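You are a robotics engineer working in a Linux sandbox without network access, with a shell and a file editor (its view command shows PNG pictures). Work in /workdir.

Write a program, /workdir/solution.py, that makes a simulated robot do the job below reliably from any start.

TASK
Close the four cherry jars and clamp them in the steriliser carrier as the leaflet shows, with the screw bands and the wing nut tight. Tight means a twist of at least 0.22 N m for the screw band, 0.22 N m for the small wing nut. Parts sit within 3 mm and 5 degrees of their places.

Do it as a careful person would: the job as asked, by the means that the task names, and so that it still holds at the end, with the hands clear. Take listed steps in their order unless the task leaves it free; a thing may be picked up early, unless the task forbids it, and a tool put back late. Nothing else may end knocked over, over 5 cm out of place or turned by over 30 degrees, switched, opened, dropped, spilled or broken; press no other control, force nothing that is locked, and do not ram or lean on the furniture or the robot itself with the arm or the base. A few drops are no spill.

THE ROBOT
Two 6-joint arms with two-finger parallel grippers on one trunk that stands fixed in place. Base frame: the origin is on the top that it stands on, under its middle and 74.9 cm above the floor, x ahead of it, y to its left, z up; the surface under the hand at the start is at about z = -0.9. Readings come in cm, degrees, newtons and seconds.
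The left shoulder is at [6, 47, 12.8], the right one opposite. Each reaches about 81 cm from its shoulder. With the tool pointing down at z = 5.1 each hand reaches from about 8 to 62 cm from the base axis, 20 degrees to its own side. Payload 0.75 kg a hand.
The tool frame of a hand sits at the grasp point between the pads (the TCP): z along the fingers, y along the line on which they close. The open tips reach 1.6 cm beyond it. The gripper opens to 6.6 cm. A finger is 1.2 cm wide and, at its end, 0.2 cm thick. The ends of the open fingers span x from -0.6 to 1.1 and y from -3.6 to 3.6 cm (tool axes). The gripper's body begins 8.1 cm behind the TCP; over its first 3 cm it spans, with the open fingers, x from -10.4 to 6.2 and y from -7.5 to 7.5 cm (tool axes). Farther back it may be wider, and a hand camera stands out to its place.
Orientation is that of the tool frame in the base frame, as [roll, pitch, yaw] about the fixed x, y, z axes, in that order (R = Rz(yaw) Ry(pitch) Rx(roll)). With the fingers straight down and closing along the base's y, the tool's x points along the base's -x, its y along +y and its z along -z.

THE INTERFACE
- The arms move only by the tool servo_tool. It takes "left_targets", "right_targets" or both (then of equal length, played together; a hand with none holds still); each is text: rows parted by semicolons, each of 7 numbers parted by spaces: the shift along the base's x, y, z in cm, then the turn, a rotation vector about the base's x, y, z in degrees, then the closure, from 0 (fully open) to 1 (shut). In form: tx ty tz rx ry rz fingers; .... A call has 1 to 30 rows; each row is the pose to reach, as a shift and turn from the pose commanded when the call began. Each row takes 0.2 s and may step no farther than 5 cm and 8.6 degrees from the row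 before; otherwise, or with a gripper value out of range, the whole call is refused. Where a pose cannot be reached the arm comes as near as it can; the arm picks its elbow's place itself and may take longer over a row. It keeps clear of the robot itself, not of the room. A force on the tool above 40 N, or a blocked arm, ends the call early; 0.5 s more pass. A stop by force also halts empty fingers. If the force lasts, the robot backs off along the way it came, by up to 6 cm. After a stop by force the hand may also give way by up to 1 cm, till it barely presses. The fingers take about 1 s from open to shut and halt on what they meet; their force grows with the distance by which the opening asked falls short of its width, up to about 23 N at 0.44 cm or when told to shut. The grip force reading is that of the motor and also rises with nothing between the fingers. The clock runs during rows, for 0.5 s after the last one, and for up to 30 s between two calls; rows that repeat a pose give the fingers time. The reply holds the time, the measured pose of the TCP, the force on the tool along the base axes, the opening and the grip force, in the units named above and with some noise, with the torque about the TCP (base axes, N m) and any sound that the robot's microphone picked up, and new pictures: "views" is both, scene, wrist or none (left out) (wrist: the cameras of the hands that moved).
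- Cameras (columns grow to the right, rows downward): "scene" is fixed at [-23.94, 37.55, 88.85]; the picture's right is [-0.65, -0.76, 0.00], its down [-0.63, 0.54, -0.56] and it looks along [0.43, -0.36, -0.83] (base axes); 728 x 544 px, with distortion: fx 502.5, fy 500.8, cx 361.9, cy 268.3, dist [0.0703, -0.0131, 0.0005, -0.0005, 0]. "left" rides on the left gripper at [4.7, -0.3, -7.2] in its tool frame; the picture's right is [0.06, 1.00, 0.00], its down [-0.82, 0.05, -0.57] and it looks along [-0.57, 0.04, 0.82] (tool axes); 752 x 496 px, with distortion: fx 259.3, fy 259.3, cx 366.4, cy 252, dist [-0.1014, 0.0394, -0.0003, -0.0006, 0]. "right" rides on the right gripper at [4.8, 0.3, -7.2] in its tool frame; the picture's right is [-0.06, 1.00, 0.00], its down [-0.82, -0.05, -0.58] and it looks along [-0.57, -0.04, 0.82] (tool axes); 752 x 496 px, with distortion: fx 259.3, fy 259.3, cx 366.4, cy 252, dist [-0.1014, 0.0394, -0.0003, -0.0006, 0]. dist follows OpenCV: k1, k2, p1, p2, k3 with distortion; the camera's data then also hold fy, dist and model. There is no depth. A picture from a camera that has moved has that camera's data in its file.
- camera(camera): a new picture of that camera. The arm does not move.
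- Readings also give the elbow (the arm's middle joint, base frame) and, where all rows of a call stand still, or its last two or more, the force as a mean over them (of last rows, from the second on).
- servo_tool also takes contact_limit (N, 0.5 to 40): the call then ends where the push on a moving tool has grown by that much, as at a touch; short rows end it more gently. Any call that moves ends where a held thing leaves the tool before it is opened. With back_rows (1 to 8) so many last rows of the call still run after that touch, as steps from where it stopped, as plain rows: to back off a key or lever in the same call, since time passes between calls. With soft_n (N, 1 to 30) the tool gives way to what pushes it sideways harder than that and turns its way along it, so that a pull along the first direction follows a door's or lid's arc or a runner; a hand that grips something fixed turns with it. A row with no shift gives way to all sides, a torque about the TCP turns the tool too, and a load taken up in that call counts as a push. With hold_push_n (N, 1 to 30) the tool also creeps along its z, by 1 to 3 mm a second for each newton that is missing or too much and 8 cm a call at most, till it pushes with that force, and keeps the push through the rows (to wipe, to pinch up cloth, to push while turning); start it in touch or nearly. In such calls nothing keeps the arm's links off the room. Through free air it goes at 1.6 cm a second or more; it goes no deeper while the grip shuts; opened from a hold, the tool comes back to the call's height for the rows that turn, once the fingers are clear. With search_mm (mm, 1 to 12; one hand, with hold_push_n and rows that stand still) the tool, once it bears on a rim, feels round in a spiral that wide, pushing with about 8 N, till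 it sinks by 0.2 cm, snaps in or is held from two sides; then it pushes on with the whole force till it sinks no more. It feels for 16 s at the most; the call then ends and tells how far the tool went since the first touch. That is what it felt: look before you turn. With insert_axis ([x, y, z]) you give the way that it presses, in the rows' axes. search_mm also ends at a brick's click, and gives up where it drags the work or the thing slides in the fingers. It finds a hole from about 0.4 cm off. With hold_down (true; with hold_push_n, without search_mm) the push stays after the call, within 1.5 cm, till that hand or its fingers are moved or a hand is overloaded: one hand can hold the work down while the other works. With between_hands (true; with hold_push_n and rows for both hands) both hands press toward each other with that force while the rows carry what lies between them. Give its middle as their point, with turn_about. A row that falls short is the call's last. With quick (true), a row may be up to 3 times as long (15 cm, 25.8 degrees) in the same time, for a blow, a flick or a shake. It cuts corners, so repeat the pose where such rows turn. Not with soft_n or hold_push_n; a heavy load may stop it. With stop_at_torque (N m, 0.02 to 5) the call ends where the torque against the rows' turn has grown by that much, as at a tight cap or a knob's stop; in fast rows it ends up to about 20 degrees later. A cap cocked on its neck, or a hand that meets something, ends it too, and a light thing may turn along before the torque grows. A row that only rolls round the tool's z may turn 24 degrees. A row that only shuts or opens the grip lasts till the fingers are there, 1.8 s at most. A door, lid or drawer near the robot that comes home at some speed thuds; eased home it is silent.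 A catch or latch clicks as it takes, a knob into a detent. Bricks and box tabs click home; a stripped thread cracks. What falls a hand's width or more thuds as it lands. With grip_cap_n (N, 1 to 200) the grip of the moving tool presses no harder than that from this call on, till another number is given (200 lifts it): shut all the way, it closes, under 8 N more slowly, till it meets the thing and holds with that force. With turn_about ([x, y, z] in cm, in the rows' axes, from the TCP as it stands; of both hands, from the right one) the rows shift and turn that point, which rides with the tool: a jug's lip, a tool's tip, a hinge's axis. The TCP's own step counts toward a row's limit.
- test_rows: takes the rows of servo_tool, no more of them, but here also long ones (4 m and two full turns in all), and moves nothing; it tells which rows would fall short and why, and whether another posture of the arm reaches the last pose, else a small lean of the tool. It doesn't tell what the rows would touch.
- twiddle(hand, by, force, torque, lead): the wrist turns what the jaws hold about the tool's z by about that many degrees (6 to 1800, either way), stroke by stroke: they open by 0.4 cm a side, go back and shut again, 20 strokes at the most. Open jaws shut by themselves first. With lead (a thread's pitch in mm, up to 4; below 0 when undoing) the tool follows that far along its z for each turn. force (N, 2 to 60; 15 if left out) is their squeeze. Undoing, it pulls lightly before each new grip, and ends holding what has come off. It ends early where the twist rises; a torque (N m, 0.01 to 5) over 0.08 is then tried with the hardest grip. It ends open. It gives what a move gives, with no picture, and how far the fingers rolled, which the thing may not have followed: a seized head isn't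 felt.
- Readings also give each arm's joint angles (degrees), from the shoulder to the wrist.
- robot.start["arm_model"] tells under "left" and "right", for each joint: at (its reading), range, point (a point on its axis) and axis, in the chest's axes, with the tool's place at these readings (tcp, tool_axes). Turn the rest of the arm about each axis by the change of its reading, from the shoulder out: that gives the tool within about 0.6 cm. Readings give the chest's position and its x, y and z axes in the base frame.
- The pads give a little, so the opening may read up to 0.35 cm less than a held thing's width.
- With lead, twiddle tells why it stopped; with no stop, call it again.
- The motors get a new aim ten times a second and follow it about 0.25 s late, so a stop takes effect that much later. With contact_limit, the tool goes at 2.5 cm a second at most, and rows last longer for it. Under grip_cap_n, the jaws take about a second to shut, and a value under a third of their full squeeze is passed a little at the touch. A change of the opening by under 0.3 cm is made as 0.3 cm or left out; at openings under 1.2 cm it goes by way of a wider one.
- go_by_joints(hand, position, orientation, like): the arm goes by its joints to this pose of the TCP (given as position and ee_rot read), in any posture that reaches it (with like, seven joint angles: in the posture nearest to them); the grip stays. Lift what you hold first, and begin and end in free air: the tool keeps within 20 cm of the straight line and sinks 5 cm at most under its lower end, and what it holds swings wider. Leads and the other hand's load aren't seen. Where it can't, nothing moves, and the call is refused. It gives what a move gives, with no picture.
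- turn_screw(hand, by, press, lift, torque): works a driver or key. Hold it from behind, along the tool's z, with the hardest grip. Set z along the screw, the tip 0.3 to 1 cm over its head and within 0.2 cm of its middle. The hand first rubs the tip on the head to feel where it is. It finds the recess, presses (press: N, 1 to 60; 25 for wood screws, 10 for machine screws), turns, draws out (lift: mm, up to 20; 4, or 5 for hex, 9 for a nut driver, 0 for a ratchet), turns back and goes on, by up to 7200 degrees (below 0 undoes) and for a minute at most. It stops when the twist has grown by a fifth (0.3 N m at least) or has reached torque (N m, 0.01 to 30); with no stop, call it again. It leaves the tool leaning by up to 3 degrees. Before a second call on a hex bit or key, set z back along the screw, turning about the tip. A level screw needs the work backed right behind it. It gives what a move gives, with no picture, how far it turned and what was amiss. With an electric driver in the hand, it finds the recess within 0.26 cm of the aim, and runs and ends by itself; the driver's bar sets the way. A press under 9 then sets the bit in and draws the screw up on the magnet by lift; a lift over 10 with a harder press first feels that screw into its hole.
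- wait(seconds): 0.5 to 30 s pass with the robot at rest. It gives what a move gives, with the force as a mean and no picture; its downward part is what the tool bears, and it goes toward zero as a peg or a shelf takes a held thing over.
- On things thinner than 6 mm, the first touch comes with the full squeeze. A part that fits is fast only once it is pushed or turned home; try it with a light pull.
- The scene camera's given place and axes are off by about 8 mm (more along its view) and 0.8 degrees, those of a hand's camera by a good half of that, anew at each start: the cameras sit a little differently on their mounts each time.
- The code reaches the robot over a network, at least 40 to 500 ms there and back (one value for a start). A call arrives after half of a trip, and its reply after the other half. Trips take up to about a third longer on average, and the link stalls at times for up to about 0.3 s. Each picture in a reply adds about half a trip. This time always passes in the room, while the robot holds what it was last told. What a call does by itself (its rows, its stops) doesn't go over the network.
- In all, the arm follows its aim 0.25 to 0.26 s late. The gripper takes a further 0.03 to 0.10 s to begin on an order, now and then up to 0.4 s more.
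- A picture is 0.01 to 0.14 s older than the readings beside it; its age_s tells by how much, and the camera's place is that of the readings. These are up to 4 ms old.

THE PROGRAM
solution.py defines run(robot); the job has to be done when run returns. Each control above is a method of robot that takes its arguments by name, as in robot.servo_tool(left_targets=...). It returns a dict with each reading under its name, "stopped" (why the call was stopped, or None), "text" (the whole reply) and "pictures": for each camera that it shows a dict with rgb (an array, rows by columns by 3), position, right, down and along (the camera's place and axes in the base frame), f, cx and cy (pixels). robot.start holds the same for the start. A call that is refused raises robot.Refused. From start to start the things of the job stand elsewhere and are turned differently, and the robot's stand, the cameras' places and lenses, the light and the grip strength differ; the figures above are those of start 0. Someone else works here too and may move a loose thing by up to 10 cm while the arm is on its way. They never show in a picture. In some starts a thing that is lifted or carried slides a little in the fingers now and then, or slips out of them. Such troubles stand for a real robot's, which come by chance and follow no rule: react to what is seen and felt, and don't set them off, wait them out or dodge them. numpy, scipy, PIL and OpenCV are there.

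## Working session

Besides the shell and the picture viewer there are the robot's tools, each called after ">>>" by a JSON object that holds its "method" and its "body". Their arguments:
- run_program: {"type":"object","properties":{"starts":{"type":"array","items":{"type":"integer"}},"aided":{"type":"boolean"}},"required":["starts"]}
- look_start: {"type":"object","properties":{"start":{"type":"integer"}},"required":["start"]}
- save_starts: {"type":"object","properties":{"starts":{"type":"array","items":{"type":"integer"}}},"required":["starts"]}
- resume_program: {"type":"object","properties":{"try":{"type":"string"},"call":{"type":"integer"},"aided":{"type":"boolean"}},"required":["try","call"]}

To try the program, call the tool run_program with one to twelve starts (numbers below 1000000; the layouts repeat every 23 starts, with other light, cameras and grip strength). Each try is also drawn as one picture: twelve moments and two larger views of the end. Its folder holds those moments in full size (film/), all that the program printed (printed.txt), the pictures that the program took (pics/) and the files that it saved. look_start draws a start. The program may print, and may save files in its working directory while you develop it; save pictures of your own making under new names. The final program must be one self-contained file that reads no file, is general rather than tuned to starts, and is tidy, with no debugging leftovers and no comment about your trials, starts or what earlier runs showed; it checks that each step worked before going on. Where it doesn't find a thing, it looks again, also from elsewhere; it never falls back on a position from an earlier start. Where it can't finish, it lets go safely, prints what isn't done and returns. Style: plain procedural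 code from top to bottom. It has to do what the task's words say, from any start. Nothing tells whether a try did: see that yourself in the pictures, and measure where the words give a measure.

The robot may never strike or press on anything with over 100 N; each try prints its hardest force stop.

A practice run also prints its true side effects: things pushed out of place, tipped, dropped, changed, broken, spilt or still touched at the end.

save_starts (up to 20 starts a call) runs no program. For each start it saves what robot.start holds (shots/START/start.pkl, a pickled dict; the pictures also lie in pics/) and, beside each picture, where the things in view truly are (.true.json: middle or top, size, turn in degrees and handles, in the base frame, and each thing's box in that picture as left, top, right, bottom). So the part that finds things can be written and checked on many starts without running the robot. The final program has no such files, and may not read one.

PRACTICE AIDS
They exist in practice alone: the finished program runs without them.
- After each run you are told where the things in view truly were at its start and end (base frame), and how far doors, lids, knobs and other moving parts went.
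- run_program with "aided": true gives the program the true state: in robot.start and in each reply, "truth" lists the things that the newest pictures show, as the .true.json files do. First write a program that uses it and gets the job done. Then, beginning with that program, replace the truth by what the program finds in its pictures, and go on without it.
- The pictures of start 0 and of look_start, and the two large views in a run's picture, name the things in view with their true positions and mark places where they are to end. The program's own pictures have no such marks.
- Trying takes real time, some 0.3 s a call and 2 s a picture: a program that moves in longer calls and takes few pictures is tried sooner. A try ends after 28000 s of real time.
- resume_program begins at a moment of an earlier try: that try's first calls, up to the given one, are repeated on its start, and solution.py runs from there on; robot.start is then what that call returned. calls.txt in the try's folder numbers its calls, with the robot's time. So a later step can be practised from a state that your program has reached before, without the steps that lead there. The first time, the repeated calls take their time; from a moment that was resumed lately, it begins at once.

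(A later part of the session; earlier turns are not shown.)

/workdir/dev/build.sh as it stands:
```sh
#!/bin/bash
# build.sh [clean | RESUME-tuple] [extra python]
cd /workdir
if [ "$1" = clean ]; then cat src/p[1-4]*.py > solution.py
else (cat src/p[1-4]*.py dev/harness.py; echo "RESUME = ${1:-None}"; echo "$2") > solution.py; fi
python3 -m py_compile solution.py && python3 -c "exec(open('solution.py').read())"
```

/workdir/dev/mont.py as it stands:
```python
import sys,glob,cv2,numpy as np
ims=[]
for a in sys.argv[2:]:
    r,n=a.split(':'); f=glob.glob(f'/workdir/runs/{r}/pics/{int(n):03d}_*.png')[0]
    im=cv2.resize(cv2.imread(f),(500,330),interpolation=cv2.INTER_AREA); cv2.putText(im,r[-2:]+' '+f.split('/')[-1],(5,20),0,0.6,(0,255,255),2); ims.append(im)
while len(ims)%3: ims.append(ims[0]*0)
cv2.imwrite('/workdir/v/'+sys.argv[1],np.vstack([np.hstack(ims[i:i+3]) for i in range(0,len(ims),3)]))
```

View /workdir/v/m68.png

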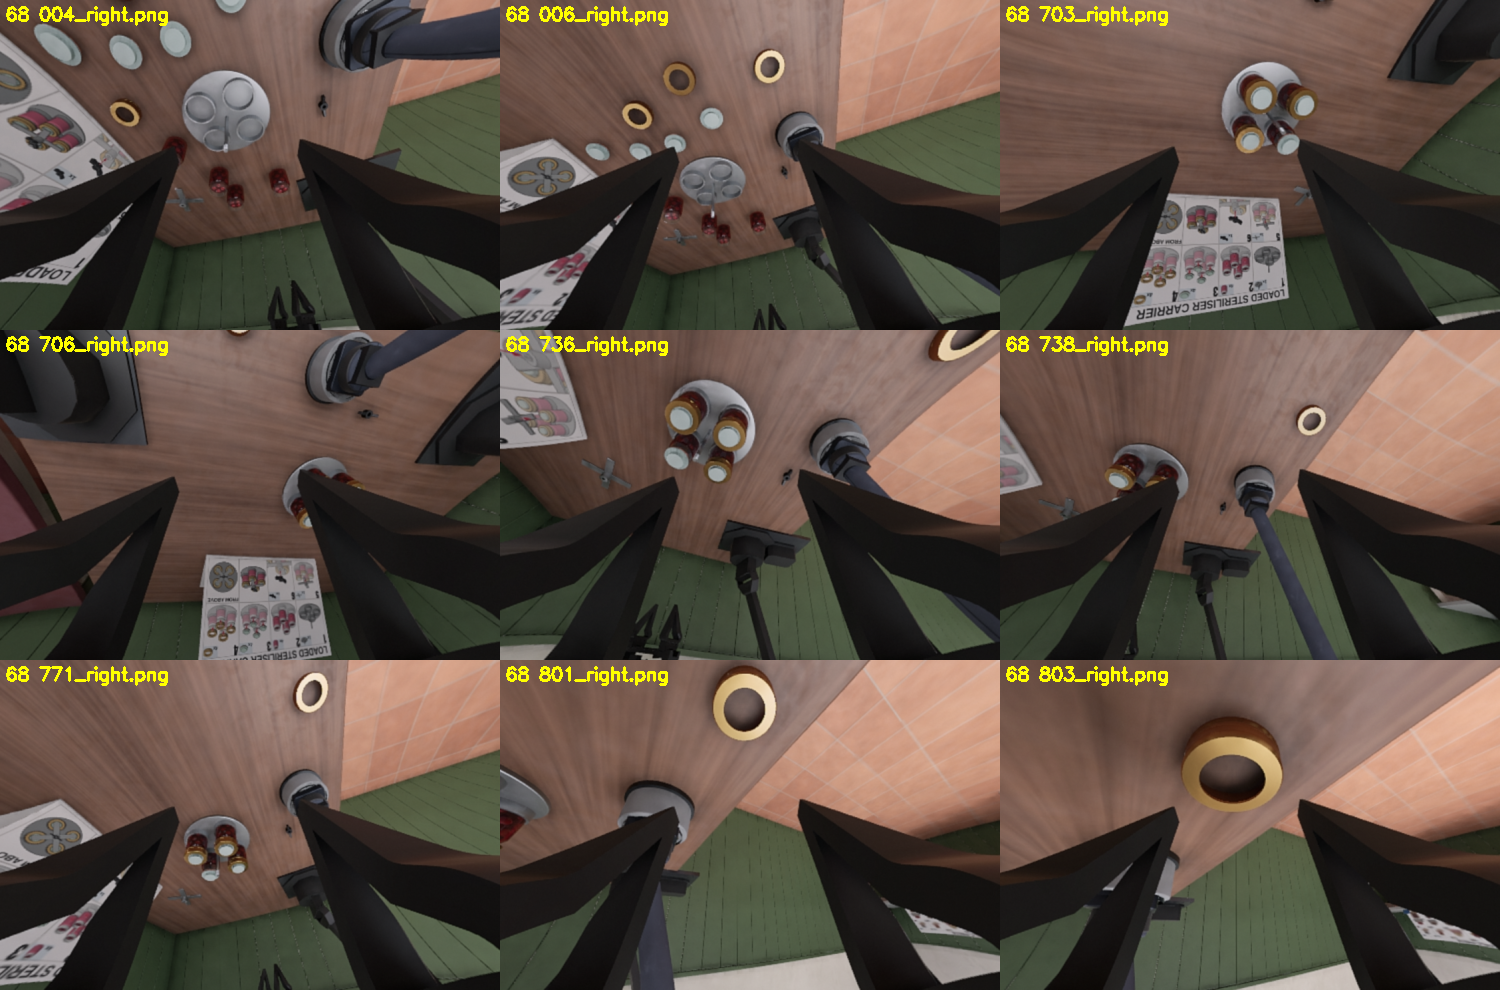

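```bash
cd /workdir; python3 dev/mont.py m2.png 047_start68:696 047_start68:698 047_start59:246 047_start59:248 047_start60:201 047_start60:203 047_start67:197 047_start67:200 047_start67:230 047_start67:233 047_start67:237 047_start67:242
```

```text
(no output)
```

View /workdir/v/m2.png

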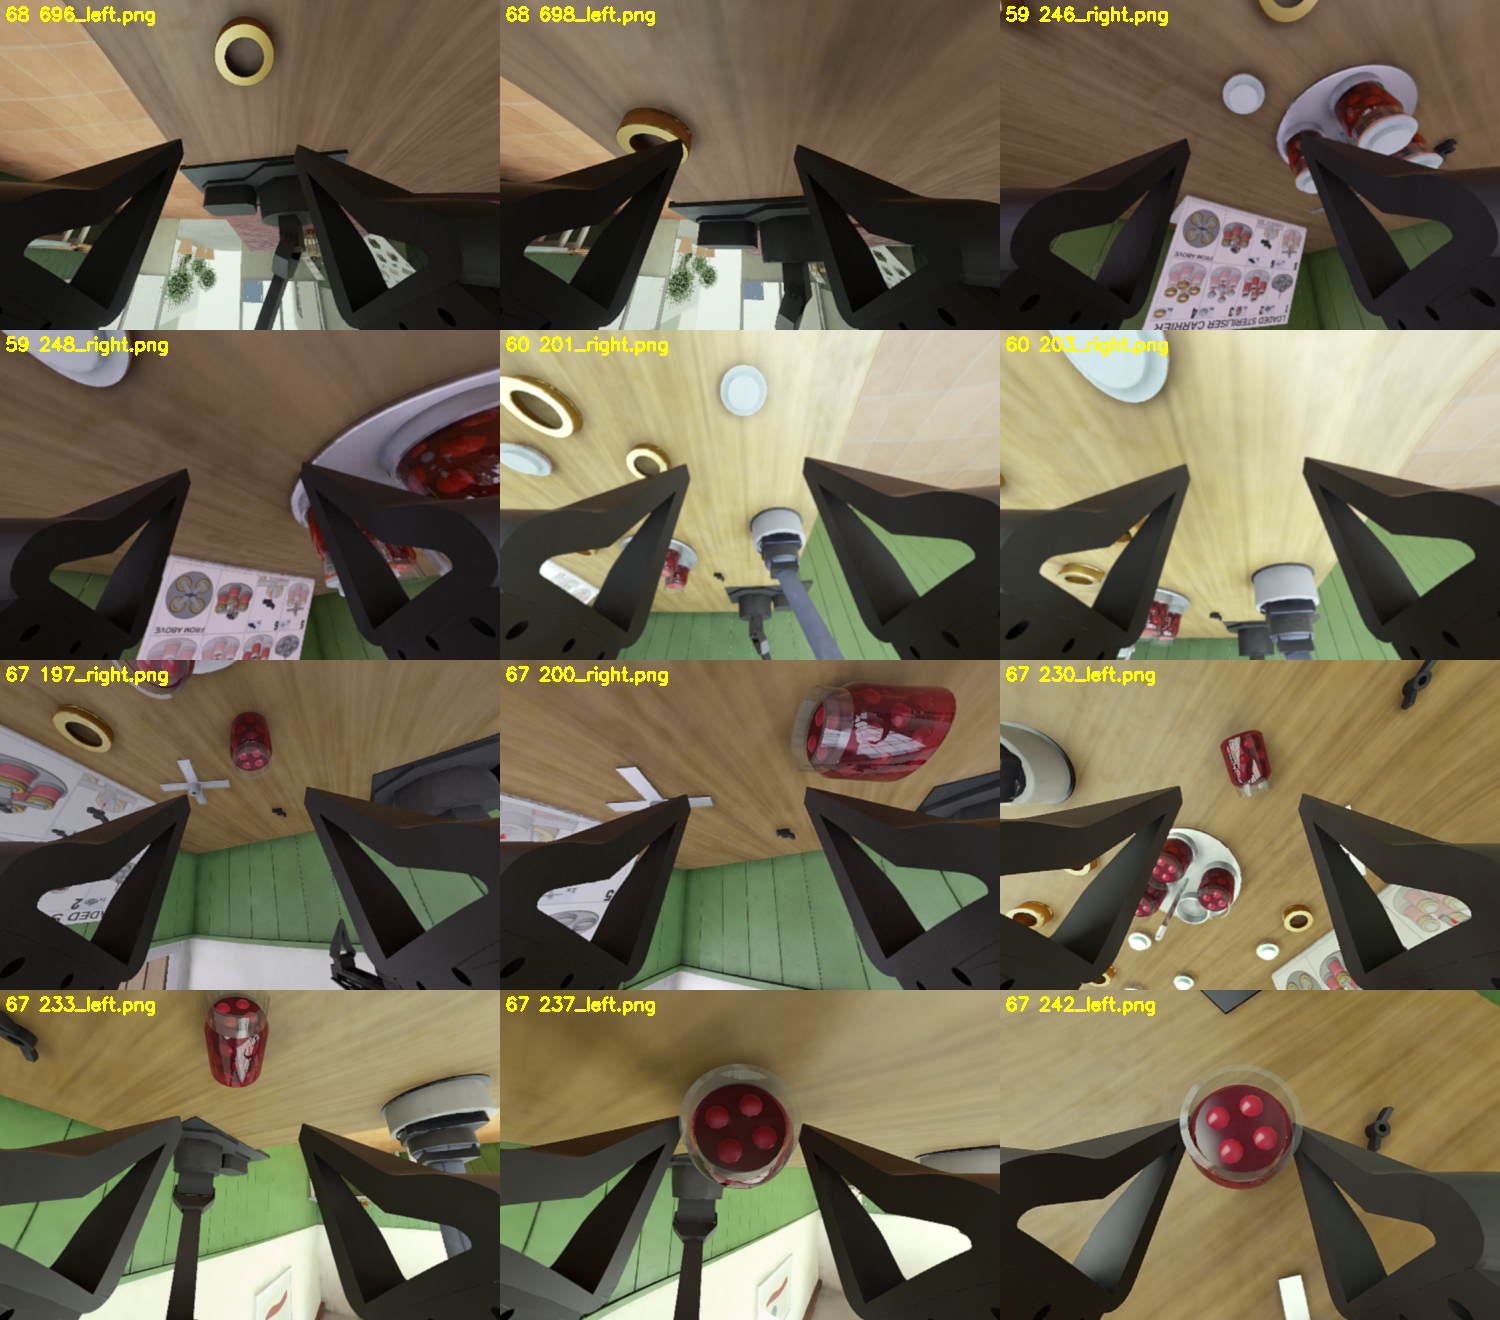

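>>> {"method": "run_program", "body": {"starts": [72,73,75,76,77,78,79,80,81]}}

```text
start 72: the program ran to its end; ended at 1544 s after 1003 calls; force stops 0; side effects: none; picture: runs/048_start72/film.png
truly, at the start (base frame, cm): small cherry jar middle [25.1, 25.2, 3.1], turned -57.0 degrees; glass stopper middle [36.3, -32.9, 0.5], turned -170.0 degrees; small cherry jar middle [34.7, 26.1, 3.1], turned 125.0 degrees; glass stopper middle [10.8, -17.0, 0.5], turned -46.0 degrees; small cherry jar middle [46.8, -4.2, 3.1], turned 49.0 degrees; glass stopper middle [49.7, -13.7, 0.5], turned -113.0 degrees; small cherry jar middle [47.1, 30.7, 3.1], turned -61.0 degrees; glass stopper middle [30.9, -23.7, 0.5], turned -172.0 degrees; hold-down cross middle [52.8, 15.1, 0.6], turned 78.0 degrees; screw band middle [22.0, -23.1, 0.3], turned -170.0 degrees; screw band middle [13.2, -27.1, 0.3], turned -92.0 degrees; screw band middle [32.7, -13.5, 0.3], turned 70.0 degrees; screw band middle [50.3, -23.5, 0.3], turned -92.0 degrees; small wing nut middle [8.1, 30.4, 0.4], turned -126.0 degrees; steriliser carrier middle [30.1, 2.4, 5.8], turned -95.0 degrees
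truly, at the end (base frame, cm): small cherry jar middle [26.3, 7.0, 3.9], turned -107.0 degrees; glass stopper middle [33.9, -2.3, 7.9], turned -149.0 degrees; small cherry jar middle [34.8, 6.2, 3.9], turned 119.0 degrees; glass stopper middle [25.5, -1.5, 7.9], turned -92.0 degrees; small cherry jar middle [33.9, -2.3, 3.9], turned 98.0 degrees; glass stopper middle [26.3, 7.0, 7.9], turned -91.0 degrees; small cherry jar middle [25.5, -1.5, 3.9], turned -167.0 degrees; glass stopper middle [34.8, 6.1, 7.9], turned -177.0 degrees; hold-down cross middle [30.2, 2.3, 9.9], turned 39.0 degrees; screw band middle [33.9, -2.3, 7.4], turned 25.0 degrees; screw band middle [25.5, -1.5, 7.4], turned 55.0 degrees; screw band middle [26.3, 7.0, 7.4], turned -100.0 degrees; screw band middle [34.8, 6.2, 7.4], turned 61.0 degrees; small wing nut middle [30.1, 2.4, 11.9], turned -32.0 degrees
A band is missing or would not go in; looking over the table again.
A band is tight at 0.35 N m.
A band is tight at 0.36 N m.
A band is tight at 0.36 N m.
A band is tight at 0.35 N m.
A nut is tight at 0.40 N m.
Done: the jars are closed and clamped.

start 73: the program ran to its end; ended at 1540 s after 1026 calls; force stops 0; side effects: none; picture: runs/048_start73/film.png
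truly, at the start (base frame, cm): small cherry jar middle [9.9, 3.9, 2.9], turned 159.0 degrees; glass stopper middle [24.6, -11.4, 0.2], turned -69.0 degrees; small cherry jar middle [17.1, 36.2, 2.9], turned 165.0 degrees; glass stopper middle [11.4, -11.3, 0.2], turned -135.0 degrees; small cherry jar middle [21.8, 24.1, 2.9], turned -72.0 degrees; glass stopper middle [30.4, -33.5, 0.2], turned 113.0 degrees; small cherry jar middle [12.8, 22.4, 2.9], turned 148.0 degrees; glass stopper middle [54.7, -7.3, 0.2], turned 72.0 degrees; hold-down cross middle [39.3, 30.1, 0.4], turned 124.0 degrees; screw band middle [23.3, -21.2, 0.1], turned 83.0 degrees; screw band middle [43.6, -10.3, 0.1], turned 21.0 degrees; screw band middle [49.6, 4.3, 0.1], turned 162.0 degrees; screw band middle [33.6, -10.3, 0.1], turned -167.0 degrees; small wing nut middle [35.6, 43.3, 0.2], turned 179.0 degrees; steriliser carrier middle [29.1, 7.9, 5.5], turned -85.0 degrees; leaflet middle [71.8, 4.4, 12.5], turned -93.0 degrees
truly, at the end (base frame, cm): small cherry jar middle [33.4, 4.2, 3.7], turned 87.0 degrees; glass stopper middle [32.8, 12.6, 7.6], turned -108.0 degrees; small cherry jar middle [32.8, 12.6, 3.7], turned -173.0 degrees; glass stopper middle [24.3, 11.9, 7.6], turned -143.0 degrees; small cherry jar middle [25.3, 3.4, 3.7], turned -141.0 degrees; glass stopper middle [25.2, 3.5, 7.6], turned 103.0 degrees; small cherry jar middle [24.4, 11.9, 3.7], turned 109.0 degrees; glass stopper middle [33.4, 4.3, 7.6], turned 97.0 degrees; hold-down cross middle [29.0, 8.0, 9.7], turned 50.0 degrees; screw band middle [25.3, 3.4, 7.1], turned -128.0 degrees; screw band middle [33.4, 4.2, 7.1], turned -151.0 degrees; screw band middle [24.4, 11.9, 7.1], turned -62.0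 degrees; screw band middle [32.8, 12.6, 7.1], turned -45.0 degrees; small wing nut middle [29.0, 8.0, 11.7], turned -170.0 degrees; steriliser carrier middle [29.0, 8.0, 5.5], turned -85.0 degrees
A band is tight at 0.35 N m.
A band is tight at 0.36 N m.
A band is tight at 0.36 N m.
A band is tight at 0.34 N m.
A nut is tight at 0.42 N m.
Done: the jars are closed and clamped.

start 75: the program ran to its end; ended at 1760 s after 1063 calls; force stops 0; side effects: none; picture: runs/048_start75/film.png
truly, at the start (base frame, cm): small cherry jar middle [8.2, 7.9, 3.5], turned 7.0 degrees; glass stopper middle [8.4, -24.7, 0.8], turned 72.0 degrees; small cherry jar middle [23.9, 41.7, 3.5], turned -26.0 degrees; glass stopper middle [38.7, -30.8, 0.8], turned 35.0 degrees; small cherry jar middle [30.9, 29.5, 3.5], turned -175.0 degrees; glass stopper middle [44.7, -3.0, 0.8], turned -90.0 degrees; small cherry jar middle [9.1, 22.2, 3.5], turned -107.0 degrees; glass stopper middle [2.1, -14.2, 0.8], turned -12.0 degrees; hold-down cross middle [39.3, 44.4, 1.0], turned -22.0 degrees; screw band middle [48.2, -18.7, 0.7], turned 63.0 degrees; screw band middle [20.2, -24.6, 0.7], turned -15.0 degrees; screw band middle [26.5, -14.5, 0.7], turned 71.0 degrees; screw band middle [47.5, 9.0, 0.7], turned -44.0 degrees; small wing nut middle [33.9, 21.7, 0.8], turned 23.0 degrees; steriliser carrier middle [29.7, 6.9, 6.1], turned -96.0 degrees; leaflet middle [70.3, 15.3, 13.1], turned -99.0 degrees
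truly, at the end (base frame, cm): small cherry jar middle [34.3, 10.8, 4.3], turned -77.0 degrees; glass stopper middle [34.3, 10.8, 8.2], turned 152.0 degrees; small cherry jar middle [25.1, 3.2, 4.3], turned -146.0 degrees; glass stopper middle [25.0, 3.2, 8.2], turned 35.0 degrees; small cherry jar middle [25.9, 11.6, 4.3], turned 80.0 degrees; glass stopper middle [33.3, 2.4, 8.2], turned -78.0 degrees; small cherry jar middle [33.3, 2.4, 4.3], turned -65.0 degrees; glass stopper middle [25.8, 11.7, 8.2], turned -73.0 degrees; hold-down cross middle [29.6, 7.0, 10.2], turned -140.0 degrees; screw band middle [33.3, 2.4, 7.7], turned -66.0 degrees; screw band middle [25.1, 3.2, 7.7], turned 130.0 degrees; screw band middle [25.9, 11.6, 7.7], turned -175.0 degrees; screw band middle [34.3, 10.8, 7.7], turned 31.0 degrees; small wing nut middle [29.7, 7.0, 12.2], turned 149.0 degrees; steriliser carrier middle [29.7, 7.0, 6.1], turned -96.0 degrees
A band is tight at 0.36 N m.
A band is tight at 0.37 N m.
A band is tight at 0.36 N m.
A band is tight at 0.35 N m.
A nut is tight at 0.41 N m.
Done: the jars are closed and clamped.

start 76: the program ran to its end; ended at 1667 s after 1008 calls; force stops 0; side effects: none; picture: runs/048_start76/film.png
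truly, at the start (base frame, cm): small cherry jar middle [5.4, 25.6, 2.9], turned 50.0 degrees; glass stopper middle [9.2, 12.9, 0.2], turned -160.0 degrees; small cherry jar middle [18.6, 39.0, 2.9], turned -96.0 degrees; glass stopper middle [22.0, -24.7, 0.2], turned -29.0 degrees; small cherry jar middle [37.2, 21.9, 2.9], turned -71.0 degrees; glass stopper middle [52.4, -3.6, 0.2], turned 157.0 degrees; small cherry jar middle [43.2, 39.7, 2.9], turned -68.0 degrees; glass stopper middle [59.8, -12.2, 0.2], turned -161.0 degrees; hold-down cross middle [54.2, 26.5, 0.4], turned -171.0 degrees; screw band middle [54.9, -23.4, 0.1], turned -67.0 degrees; screw band middle [36.6, -30.7, 0.1], turned -125.0 degrees; screw band middle [32.6, -13.0, 0.1], turned -150.0 degrees; screw band middle [46.6, -14.1, 0.1], turned -79.0 degrees; small wing nut middle [25.0, 28.4, 0.2], turned 95.0 degrees; steriliser carrier middle [32.0, 6.3, 5.6], turned -83.0 degrees
truly, at the end (base frame, cm): small cherry jar middle [36.5, 2.6, 3.7], turned 128.0 degrees; glass stopper middle [35.8, 11.0, 7.6], turned 161.0 degrees; small cherry jar middle [35.7, 11.0, 3.7], turned -58.0 degrees; glass stopper middle [28.3, 1.6, 7.6], turned -40.0 degrees; glass stopper middle [36.4, 2.7, 7.6], turned -172.0 degrees; small cherry jar middle [27.2, 10.1, 3.7], turned -123.0 degrees; glass stopper middle [27.2, 10.1, 7.6], turned 175.0 degrees; hold-down cross middle [31.9, 6.4, 9.7], turned 142.0 degrees; screw band middle [27.2, 10.1, 7.1], turned 159.0 degrees; screw band middle [36.5, 2.6, 7.1], turned 80.0 degrees; screw band middle [35.7, 11.0, 7.1], turned -43.0 degrees; screw band middle [28.3, 1.6, 7.1], turned 99.0 degrees; small wing nut middle [31.9, 6.3, 11.7], turned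 -166.0 degrees
A band is tight at 0.38 N m.
A band is tight at 0.34 N m.
A band is tight at 0.37 N m.
A band is tight at 0.34 N m.
A nut is tight at 0.42 N m.
Done: the jars are closed and clamped.

start 77: the program ran to its end; ended at 1426 s after 1025 calls; force stops 0; side effects: none; picture: runs/048_start77/film.png
truly, at the start (base frame, cm): small cherry jar middle [23.8, 46.0, 2.7], turned 85.0 degrees; glass stopper middle [9.0, -13.1, 0.1], turned 17.0 degrees; small cherry jar middle [24.6, 31.1, 2.7], turned 144.0 degrees; glass stopper middle [25.8, -24.0, 0.1], turned -58.0 degrees; small cherry jar middle [46.9, 0.6, 2.7], turned 56.0 degrees; glass stopper middle [35.8, -21.2, 0.1], turned 53.0 degrees; small cherry jar middle [17.9, 16.1, 2.7], turned -126.0 degrees; glass stopper middle [6.9, -22.2, 0.1], turned 71.0 degrees; hold-down cross middle [40.0, 26.4, 0.2], turned -56.0 degrees; screw band middle [33.6, -38.5, -0.1], turned -34.0 degrees; screw band middle [17.9, -33.3, -0.1], turned 53.0 degrees; screw band middle [23.7, -15.4, -0.1], turned 169.0 degrees; screw band middle [43.2, -10.9, -0.1], turned -153.0 degrees; small wing nut middle [4.6, 27.6, 0.0], turned -50.0 degrees; steriliser carrier middle [27.0, -0.7, 5.4], turned -93.0 degrees; leaflet middle [70.6, -6.1, 12.4], turned -100.0 degrees
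truly, at the end (base frame, cm): small cherry jar middle [23.1, 3.7, 3.5], turned -17.0 degrees; glass stopper middle [31.4, 3.5, 7.4], turned -49.0 degrees; small cherry jar middle [22.5, -4.7, 3.5], turned 61.0 degrees; glass stopper middle [23.1, 3.7, 7.4], turned -55.0 degrees; small cherry jar middle [31.0, -5.1, 3.5], turned 85.0 degrees; glass stopper middle [22.6, -4.7, 7.4], turned 42.0 degrees; small cherry jar middle [31.4, 3.5, 3.5], turned -99.0 degrees; glass stopper middle [31.0, -5.1, 7.4], turned 25.0 degrees; hold-down cross middle [27.0, -0.6, 9.5], turned -138.0 degrees; screw band middle [22.5, -4.7, 7.0], turned 162.0 degrees; screw band middle [31.0, -5.1, 7.0], turned 137.0 degrees; screw band middle [31.4, 3.5, 7.0], turned -63.0 degrees; screw band middle [23.1, 3.7, 7.0], turned 25.0 degrees; small wing nut middle [27.0, -0.6, 11.5], turned 1.0 degrees
A band is tight at 0.36 N m.
A band is tight at 0.37 N m.
A band is tight at 0.35 N m.
A band is tight at 0.34 N m.
A nut is tight at 0.40 N m.
Done: the jars are closed and clamped.

start 78: the program ran to its end; ended at 1474 s after 1037 calls; force stops 0; side effects: none; picture: runs/048_start78/film.png
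truly, at the start (base frame, cm): small cherry jar middle [28.2, 22.2, 2.9], turned -22.0 degrees; glass stopper middle [47.1, -9.8, 0.3], turned 161.0 degrees; small cherry jar middle [38.6, 51.9, 2.9], turned 20.0 degrees; glass stopper middle [52.7, -1.8, 0.3], turned 172.0 degrees; small cherry jar middle [12.3, 25.6, 2.9], turned 71.0 degrees; glass stopper middle [44.6, 3.8, 0.3], turned -168.0 degrees; small cherry jar middle [20.5, 31.2, 2.9], turned 93.0 degrees; glass stopper middle [33.3, -10.6, 0.3], turned -133.0 degrees; hold-down cross middle [43.6, 32.4, 0.4], turned 69.0 degrees; screw band middle [3.2, -16.3, 0.1], turned 141.0 degrees; screw band middle [31.2, -28.7, 0.1], turned -71.0 degrees; screw band middle [55.2, 6.8, 0.1], turned -154.0 degrees; screw band middle [43.0, -26.8, 0.1], turned -30.0 degrees; small wing nut middle [29.1, 48.2, 0.2], turned 4.0 degrees; steriliser carrier middle [30.4, 7.2, 5.6], turned -89.0 degrees; leaflet middle [72.9, 9.0, 12.6], turned -93.0 degrees
truly, at the end (base frame, cm): small cherry jar middle [26.0, 11.5, 3.7], turned -43.0 degrees; glass stopper middle [34.8, 3.2, 7.7], turned -172.0 degrees; small cherry jar middle [34.7, 3.2, 3.7], turned -102.0 degrees; glass stopper middle [26.0, 11.6, 7.7], turned 151.0 degrees; small cherry jar middle [34.5, 11.7, 3.7], turned 116.0 degrees; glass stopper middle [34.5, 11.7, 7.7], turned 100.0 degrees; small cherry jar middle [26.3, 2.9, 3.7], turned 29.0 degrees; glass stopper middle [26.3, 2.9, 7.7], turned -140.0 degrees; hold-down cross middle [30.4, 7.3, 9.7], turned 46.0 degrees; screw band middle [26.0, 11.5, 7.2], turned -5.0 degrees; screw band middle [26.3, 2.9, 7.2], turned 113.0 degrees; screw band middle [34.5, 11.7, 7.2], turned -98.0 degrees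; screw band middle [34.7, 3.2, 7.2], turned -174.0 degrees; small wing nut middle [30.4, 7.3, 11.7], turned 26.0 degrees; steriliser carrier middle [30.4, 7.3, 5.6], turned -89.0 degrees
A band is tight at 0.35 N m.
A band is tight at 0.35 N m.
A band is tight at 0.40 N m.
A band is tight at 0.34 N m.
A cross is missing or would not go in; looking over the table again.
A nut is tight at 0.41 N m.
Done: the jars are closed and clamped.

start 79: the program ran to its end; ended at 2390 s after 1510 calls; force stops 0; side effects: none; picture: runs/048_start79/film.png
truly, at the start (base frame, cm): small cherry jar middle [32.7, 17.1, 3.0], turned 91.0 degrees; glass stopper middle [41.1, -17.7, 0.4], turned -170.0 degrees; small cherry jar middle [19.1, 29.4, 3.0], turned 103.0 degrees; glass stopper middle [6.7, -30.7, 0.4], turned -145.0 degrees; small cherry jar middle [50.1, 3.9, 3.0], turned 58.0 degrees; glass stopper middle [47.6, -6.6, 0.4], turned 169.0 degrees; small cherry jar middle [22.1, 39.0, 3.0], turned 158.0 degrees; glass stopper middle [31.0, -13.3, 0.4], turned 109.0 degrees; hold-down cross middle [50.0, 22.8, 0.5], turned -150.0 degrees; screw band middle [20.8, -29.0, 0.3], turned -142.0 degrees; screw band middle [53.0, -17.3, 0.3], turned -143.0 degrees; screw band middle [43.7, -28.4, 0.3], turned 27.0 degrees; screw band middle [31.6, -30.0, 0.3], turned -46.0 degrees; small wing nut middle [46.8, 43.5, 0.3], turned 152.0 degrees; steriliser carrier middle [32.9, 2.5, 5.7], turned -96.0 degrees; leaflet middle [75.6, -9.4, 12.7], turned -93.0 degrees
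truly, at the end (base frame, cm): small cherry jar middle [36.6, -2.2, 3.8], turned -114.0 degrees; glass stopper middle [28.3, -1.0, 7.8], turned 156.0 degrees; small cherry jar middle [28.3, -1.0, 3.8], turned 31.0 degrees; glass stopper middle [29.0, 7.2, 7.8], turned -25.0 degrees; small cherry jar middle [37.5, 6.4, 3.8], turned -66.0 degrees; glass stopper middle [36.7, -2.2, 7.8], turned 96.0 degrees; small cherry jar middle [29.0, 7.2, 3.8], turned 79.0 degrees; glass stopper middle [37.5, 6.4, 7.8], turned -152.0 degrees; hold-down cross middle [32.9, 2.7, 9.8], turned 131.0 degrees; screw band middle [36.6, -2.2, 7.3], turned -82.0 degrees; screw band middle [29.1, 7.2, 7.3], turned 63.0 degrees; screw band middle [37.5, 6.4, 7.3], turned -12.0 degrees; screw band middle [28.3, -1.0, 7.3], turned 112.0 degrees; small wing nut middle [32.9, 2.6, 11.8], turned -169.0 degrees
The right arm halted: stopped in row 5 (right hand): the held thing left the tool; the commanded pose is now the measured one
A stopper is missing or would not go in; looking over the table again.
The right arm halted: stopped in row 7 (right hand): the held thing left the tool; the commanded pose is now the measured one
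A stopper is missing or would not go in; looking over the table again.
A stopper is missing or would not go in; looking over the table again.
A stopper is missing or would not go in; looking over the table again.
A stopper is missing or would not go in; looking over the table again.
A stopper is missing or would not go in; looking over the table again.
A stopper is missing or would not go in; looking over the table again.
A stopper is missing or would not go in; looking over the table again.
A band is tight at 0.36 N m.
A band is tight at 0.37 N m.
A band is tight at 0.38 N m.
A band is tight at 0.35 N m.
A nut is tight at 0.42 N m.
Done: the jars are closed and clamped.

start 80: the program ran to its end; ended at 1705 s after 1062 calls; force stops 0; side effects: none; picture: runs/048_start80/film.png
truly, at the start (base frame, cm): small cherry jar middle [37.0, 37.2, 3.6], turned 74.0 degrees; glass stopper middle [45.0, -13.0, 0.9], turned 2.0 degrees; small cherry jar middle [21.8, 22.1, 3.6], turned 96.0 degrees; glass stopper middle [8.5, -32.7, 0.9], turned -100.0 degrees; small cherry jar middle [22.8, 13.8, 3.6], turned -94.0 degrees; glass stopper middle [38.3, -0.3, 0.9], turned 20.0 degrees; small cherry jar middle [11.6, 16.8, 3.6], turned -92.0 degrees; glass stopper middle [40.0, -35.5, 0.9], turned 136.0 degrees; hold-down cross middle [43.4, 15.3, 1.1], turned -1.0 degrees; screw band middle [31.9, -46.6, 0.8], turned 110.0 degrees; screw band middle [21.3, -21.9, 0.8], turned 12.0 degrees; screw band middle [32.8, -18.7, 0.8], turned 44.0 degrees; screw band middle [8.0, -10.1, 0.8], turned 64.0 degrees; small wing nut middle [12.7, 33.8, 0.9], turned -56.0 degrees; steriliser carrier middle [23.0, -2.5, 6.2], turned -88.0 degrees; leaflet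 middle [67.6, -11.2, 13.2], turned -80.0 degrees
truly, at the end (base frame, cm): small cherry jar middle [27.1, -6.5, 4.4], turned -179.0 degrees; glass stopper middle [18.6, 1.6, 8.3], turned 27.0 degrees; small cherry jar middle [26.9, 1.9, 4.4], turned 98.0 degrees; glass stopper middle [18.8, -6.7, 8.3], turned -163.0 degrees; small cherry jar middle [18.6, 1.5, 4.4], turned -128.0 degrees; glass stopper middle [26.9, 1.9, 8.3], turned -11.0 degrees; small cherry jar middle [18.8, -6.7, 4.4], turned -137.0 degrees; glass stopper middle [27.2, -6.5, 8.3], turned 166.0 degrees; hold-down cross middle [22.9, -2.4, 10.3], turned -44.0 degrees; screw band middle [18.8, -6.7, 7.8], turned -32.0 degrees; screw band middle [27.1, -6.5, 7.8], turned -159.0 degrees; screw band middle [26.9, 1.9, 7.8], turned -170.0 degrees; screw band middle [18.6, 1.5, 7.8], turned -64.0 degrees; small wing nut middle [22.9, -2.4, 12.3], turned -174.0 degrees
A band is tight at 0.35 N m.
A band is tight at 0.34 N m.
A band is tight at 0.34 N m.
A band is tight at 0.35 N m.
A nut is tight at 0.41 N m.
Done: the jars are closed and clamped.

start 81: the program ran to its end; ended at 2029 s after 1132 calls; force stops 0; side effects: none; picture: runs/048_start81/film.png
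truly, at the start (base frame, cm): small cherry jar middle [33.7, 23.7, 2.8], turned -102.0 degrees; glass stopper middle [8.6, -6.1, 0.2], turned -30.0 degrees; small cherry jar middle [23.6, 46.7, 2.8], turned -69.0 degrees; glass stopper middle [29.8, -6.5, 0.2], turned -143.0 degrees; small cherry jar middle [14.2, 18.9, 2.8], turned 55.0 degrees; glass stopper middle [44.1, -16.3, 0.2], turned 155.0 degrees; small cherry jar middle [25.3, 36.6, 2.8], turned -178.0 degrees; glass stopper middle [12.4, -16.9, 0.2], turned -9.0 degrees; hold-down cross middle [54.2, 32.8, 0.3], turned 56.0 degrees; screw band middle [0.5, -21.8, 0.1], turned 102.0 degrees; screw band middle [46.8, -4.7, 0.1], turned -47.0 degrees; screw band middle [45.1, 12.3, 0.1], turned -36.0 degrees; screw band middle [36.2, -24.9, 0.1], turned 65.0 degrees; small wing nut middle [37.5, 42.0, 0.1], turned 23.0 degrees; steriliser carrier middle [28.6, 8.9, 5.5], turned -96.0 degrees; leaflet middle [65.6, -4.9, 12.5], turned -104.0 degrees
truly, at the end (base frame, cm): small cherry jar middle [33.1, 12.8, 3.6], turned -126.0 degrees; glass stopper middle [33.2, 12.9, 7.6], turned -85.0 degrees; small cherry jar middle [32.2, 4.4, 3.6], turned 125.0 degrees; glass stopper middle [24.7, 13.5, 7.6], turned 168.0 degrees; small cherry jar middle [24.7, 13.6, 3.6], turned 21.0 degrees; glass stopper middle [32.2, 4.4, 7.6], turned 137.0 degrees; small cherry jar middle [24.0, 5.3, 3.6], turned 89.0 degrees; glass stopper middle [24.0, 5.2, 7.6], turned -58.0 degrees; hold-down cross middle [28.5, 8.9, 9.6], turned -50.0 degrees; screw band middle [32.2, 4.4, 7.1], turned 178.0 degrees; screw band middle [24.7, 13.6, 7.1], turned 66.0 degrees; screw band middle [33.1, 12.8, 7.1], turned 95.0 degrees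; screw band middle [24.0, 5.3, 7.1], turned -140.0 degrees; small wing nut middle [28.6, 9.0, 11.6], turned 13.0 degrees; steriliser carrier middle [28.6, 9.0, 5.5], turned -96.0 degrees
A jar is missing or would not go in; looking over the table again.
A band is tight at 0.36 N m.
A band is tight at 0.35 N m.
A band is tight at 0.38 N m.
A band is tight at 0.35 N m.
A nut is tight at 0.43 N m.
Done: the jars are closed and clamped.
```

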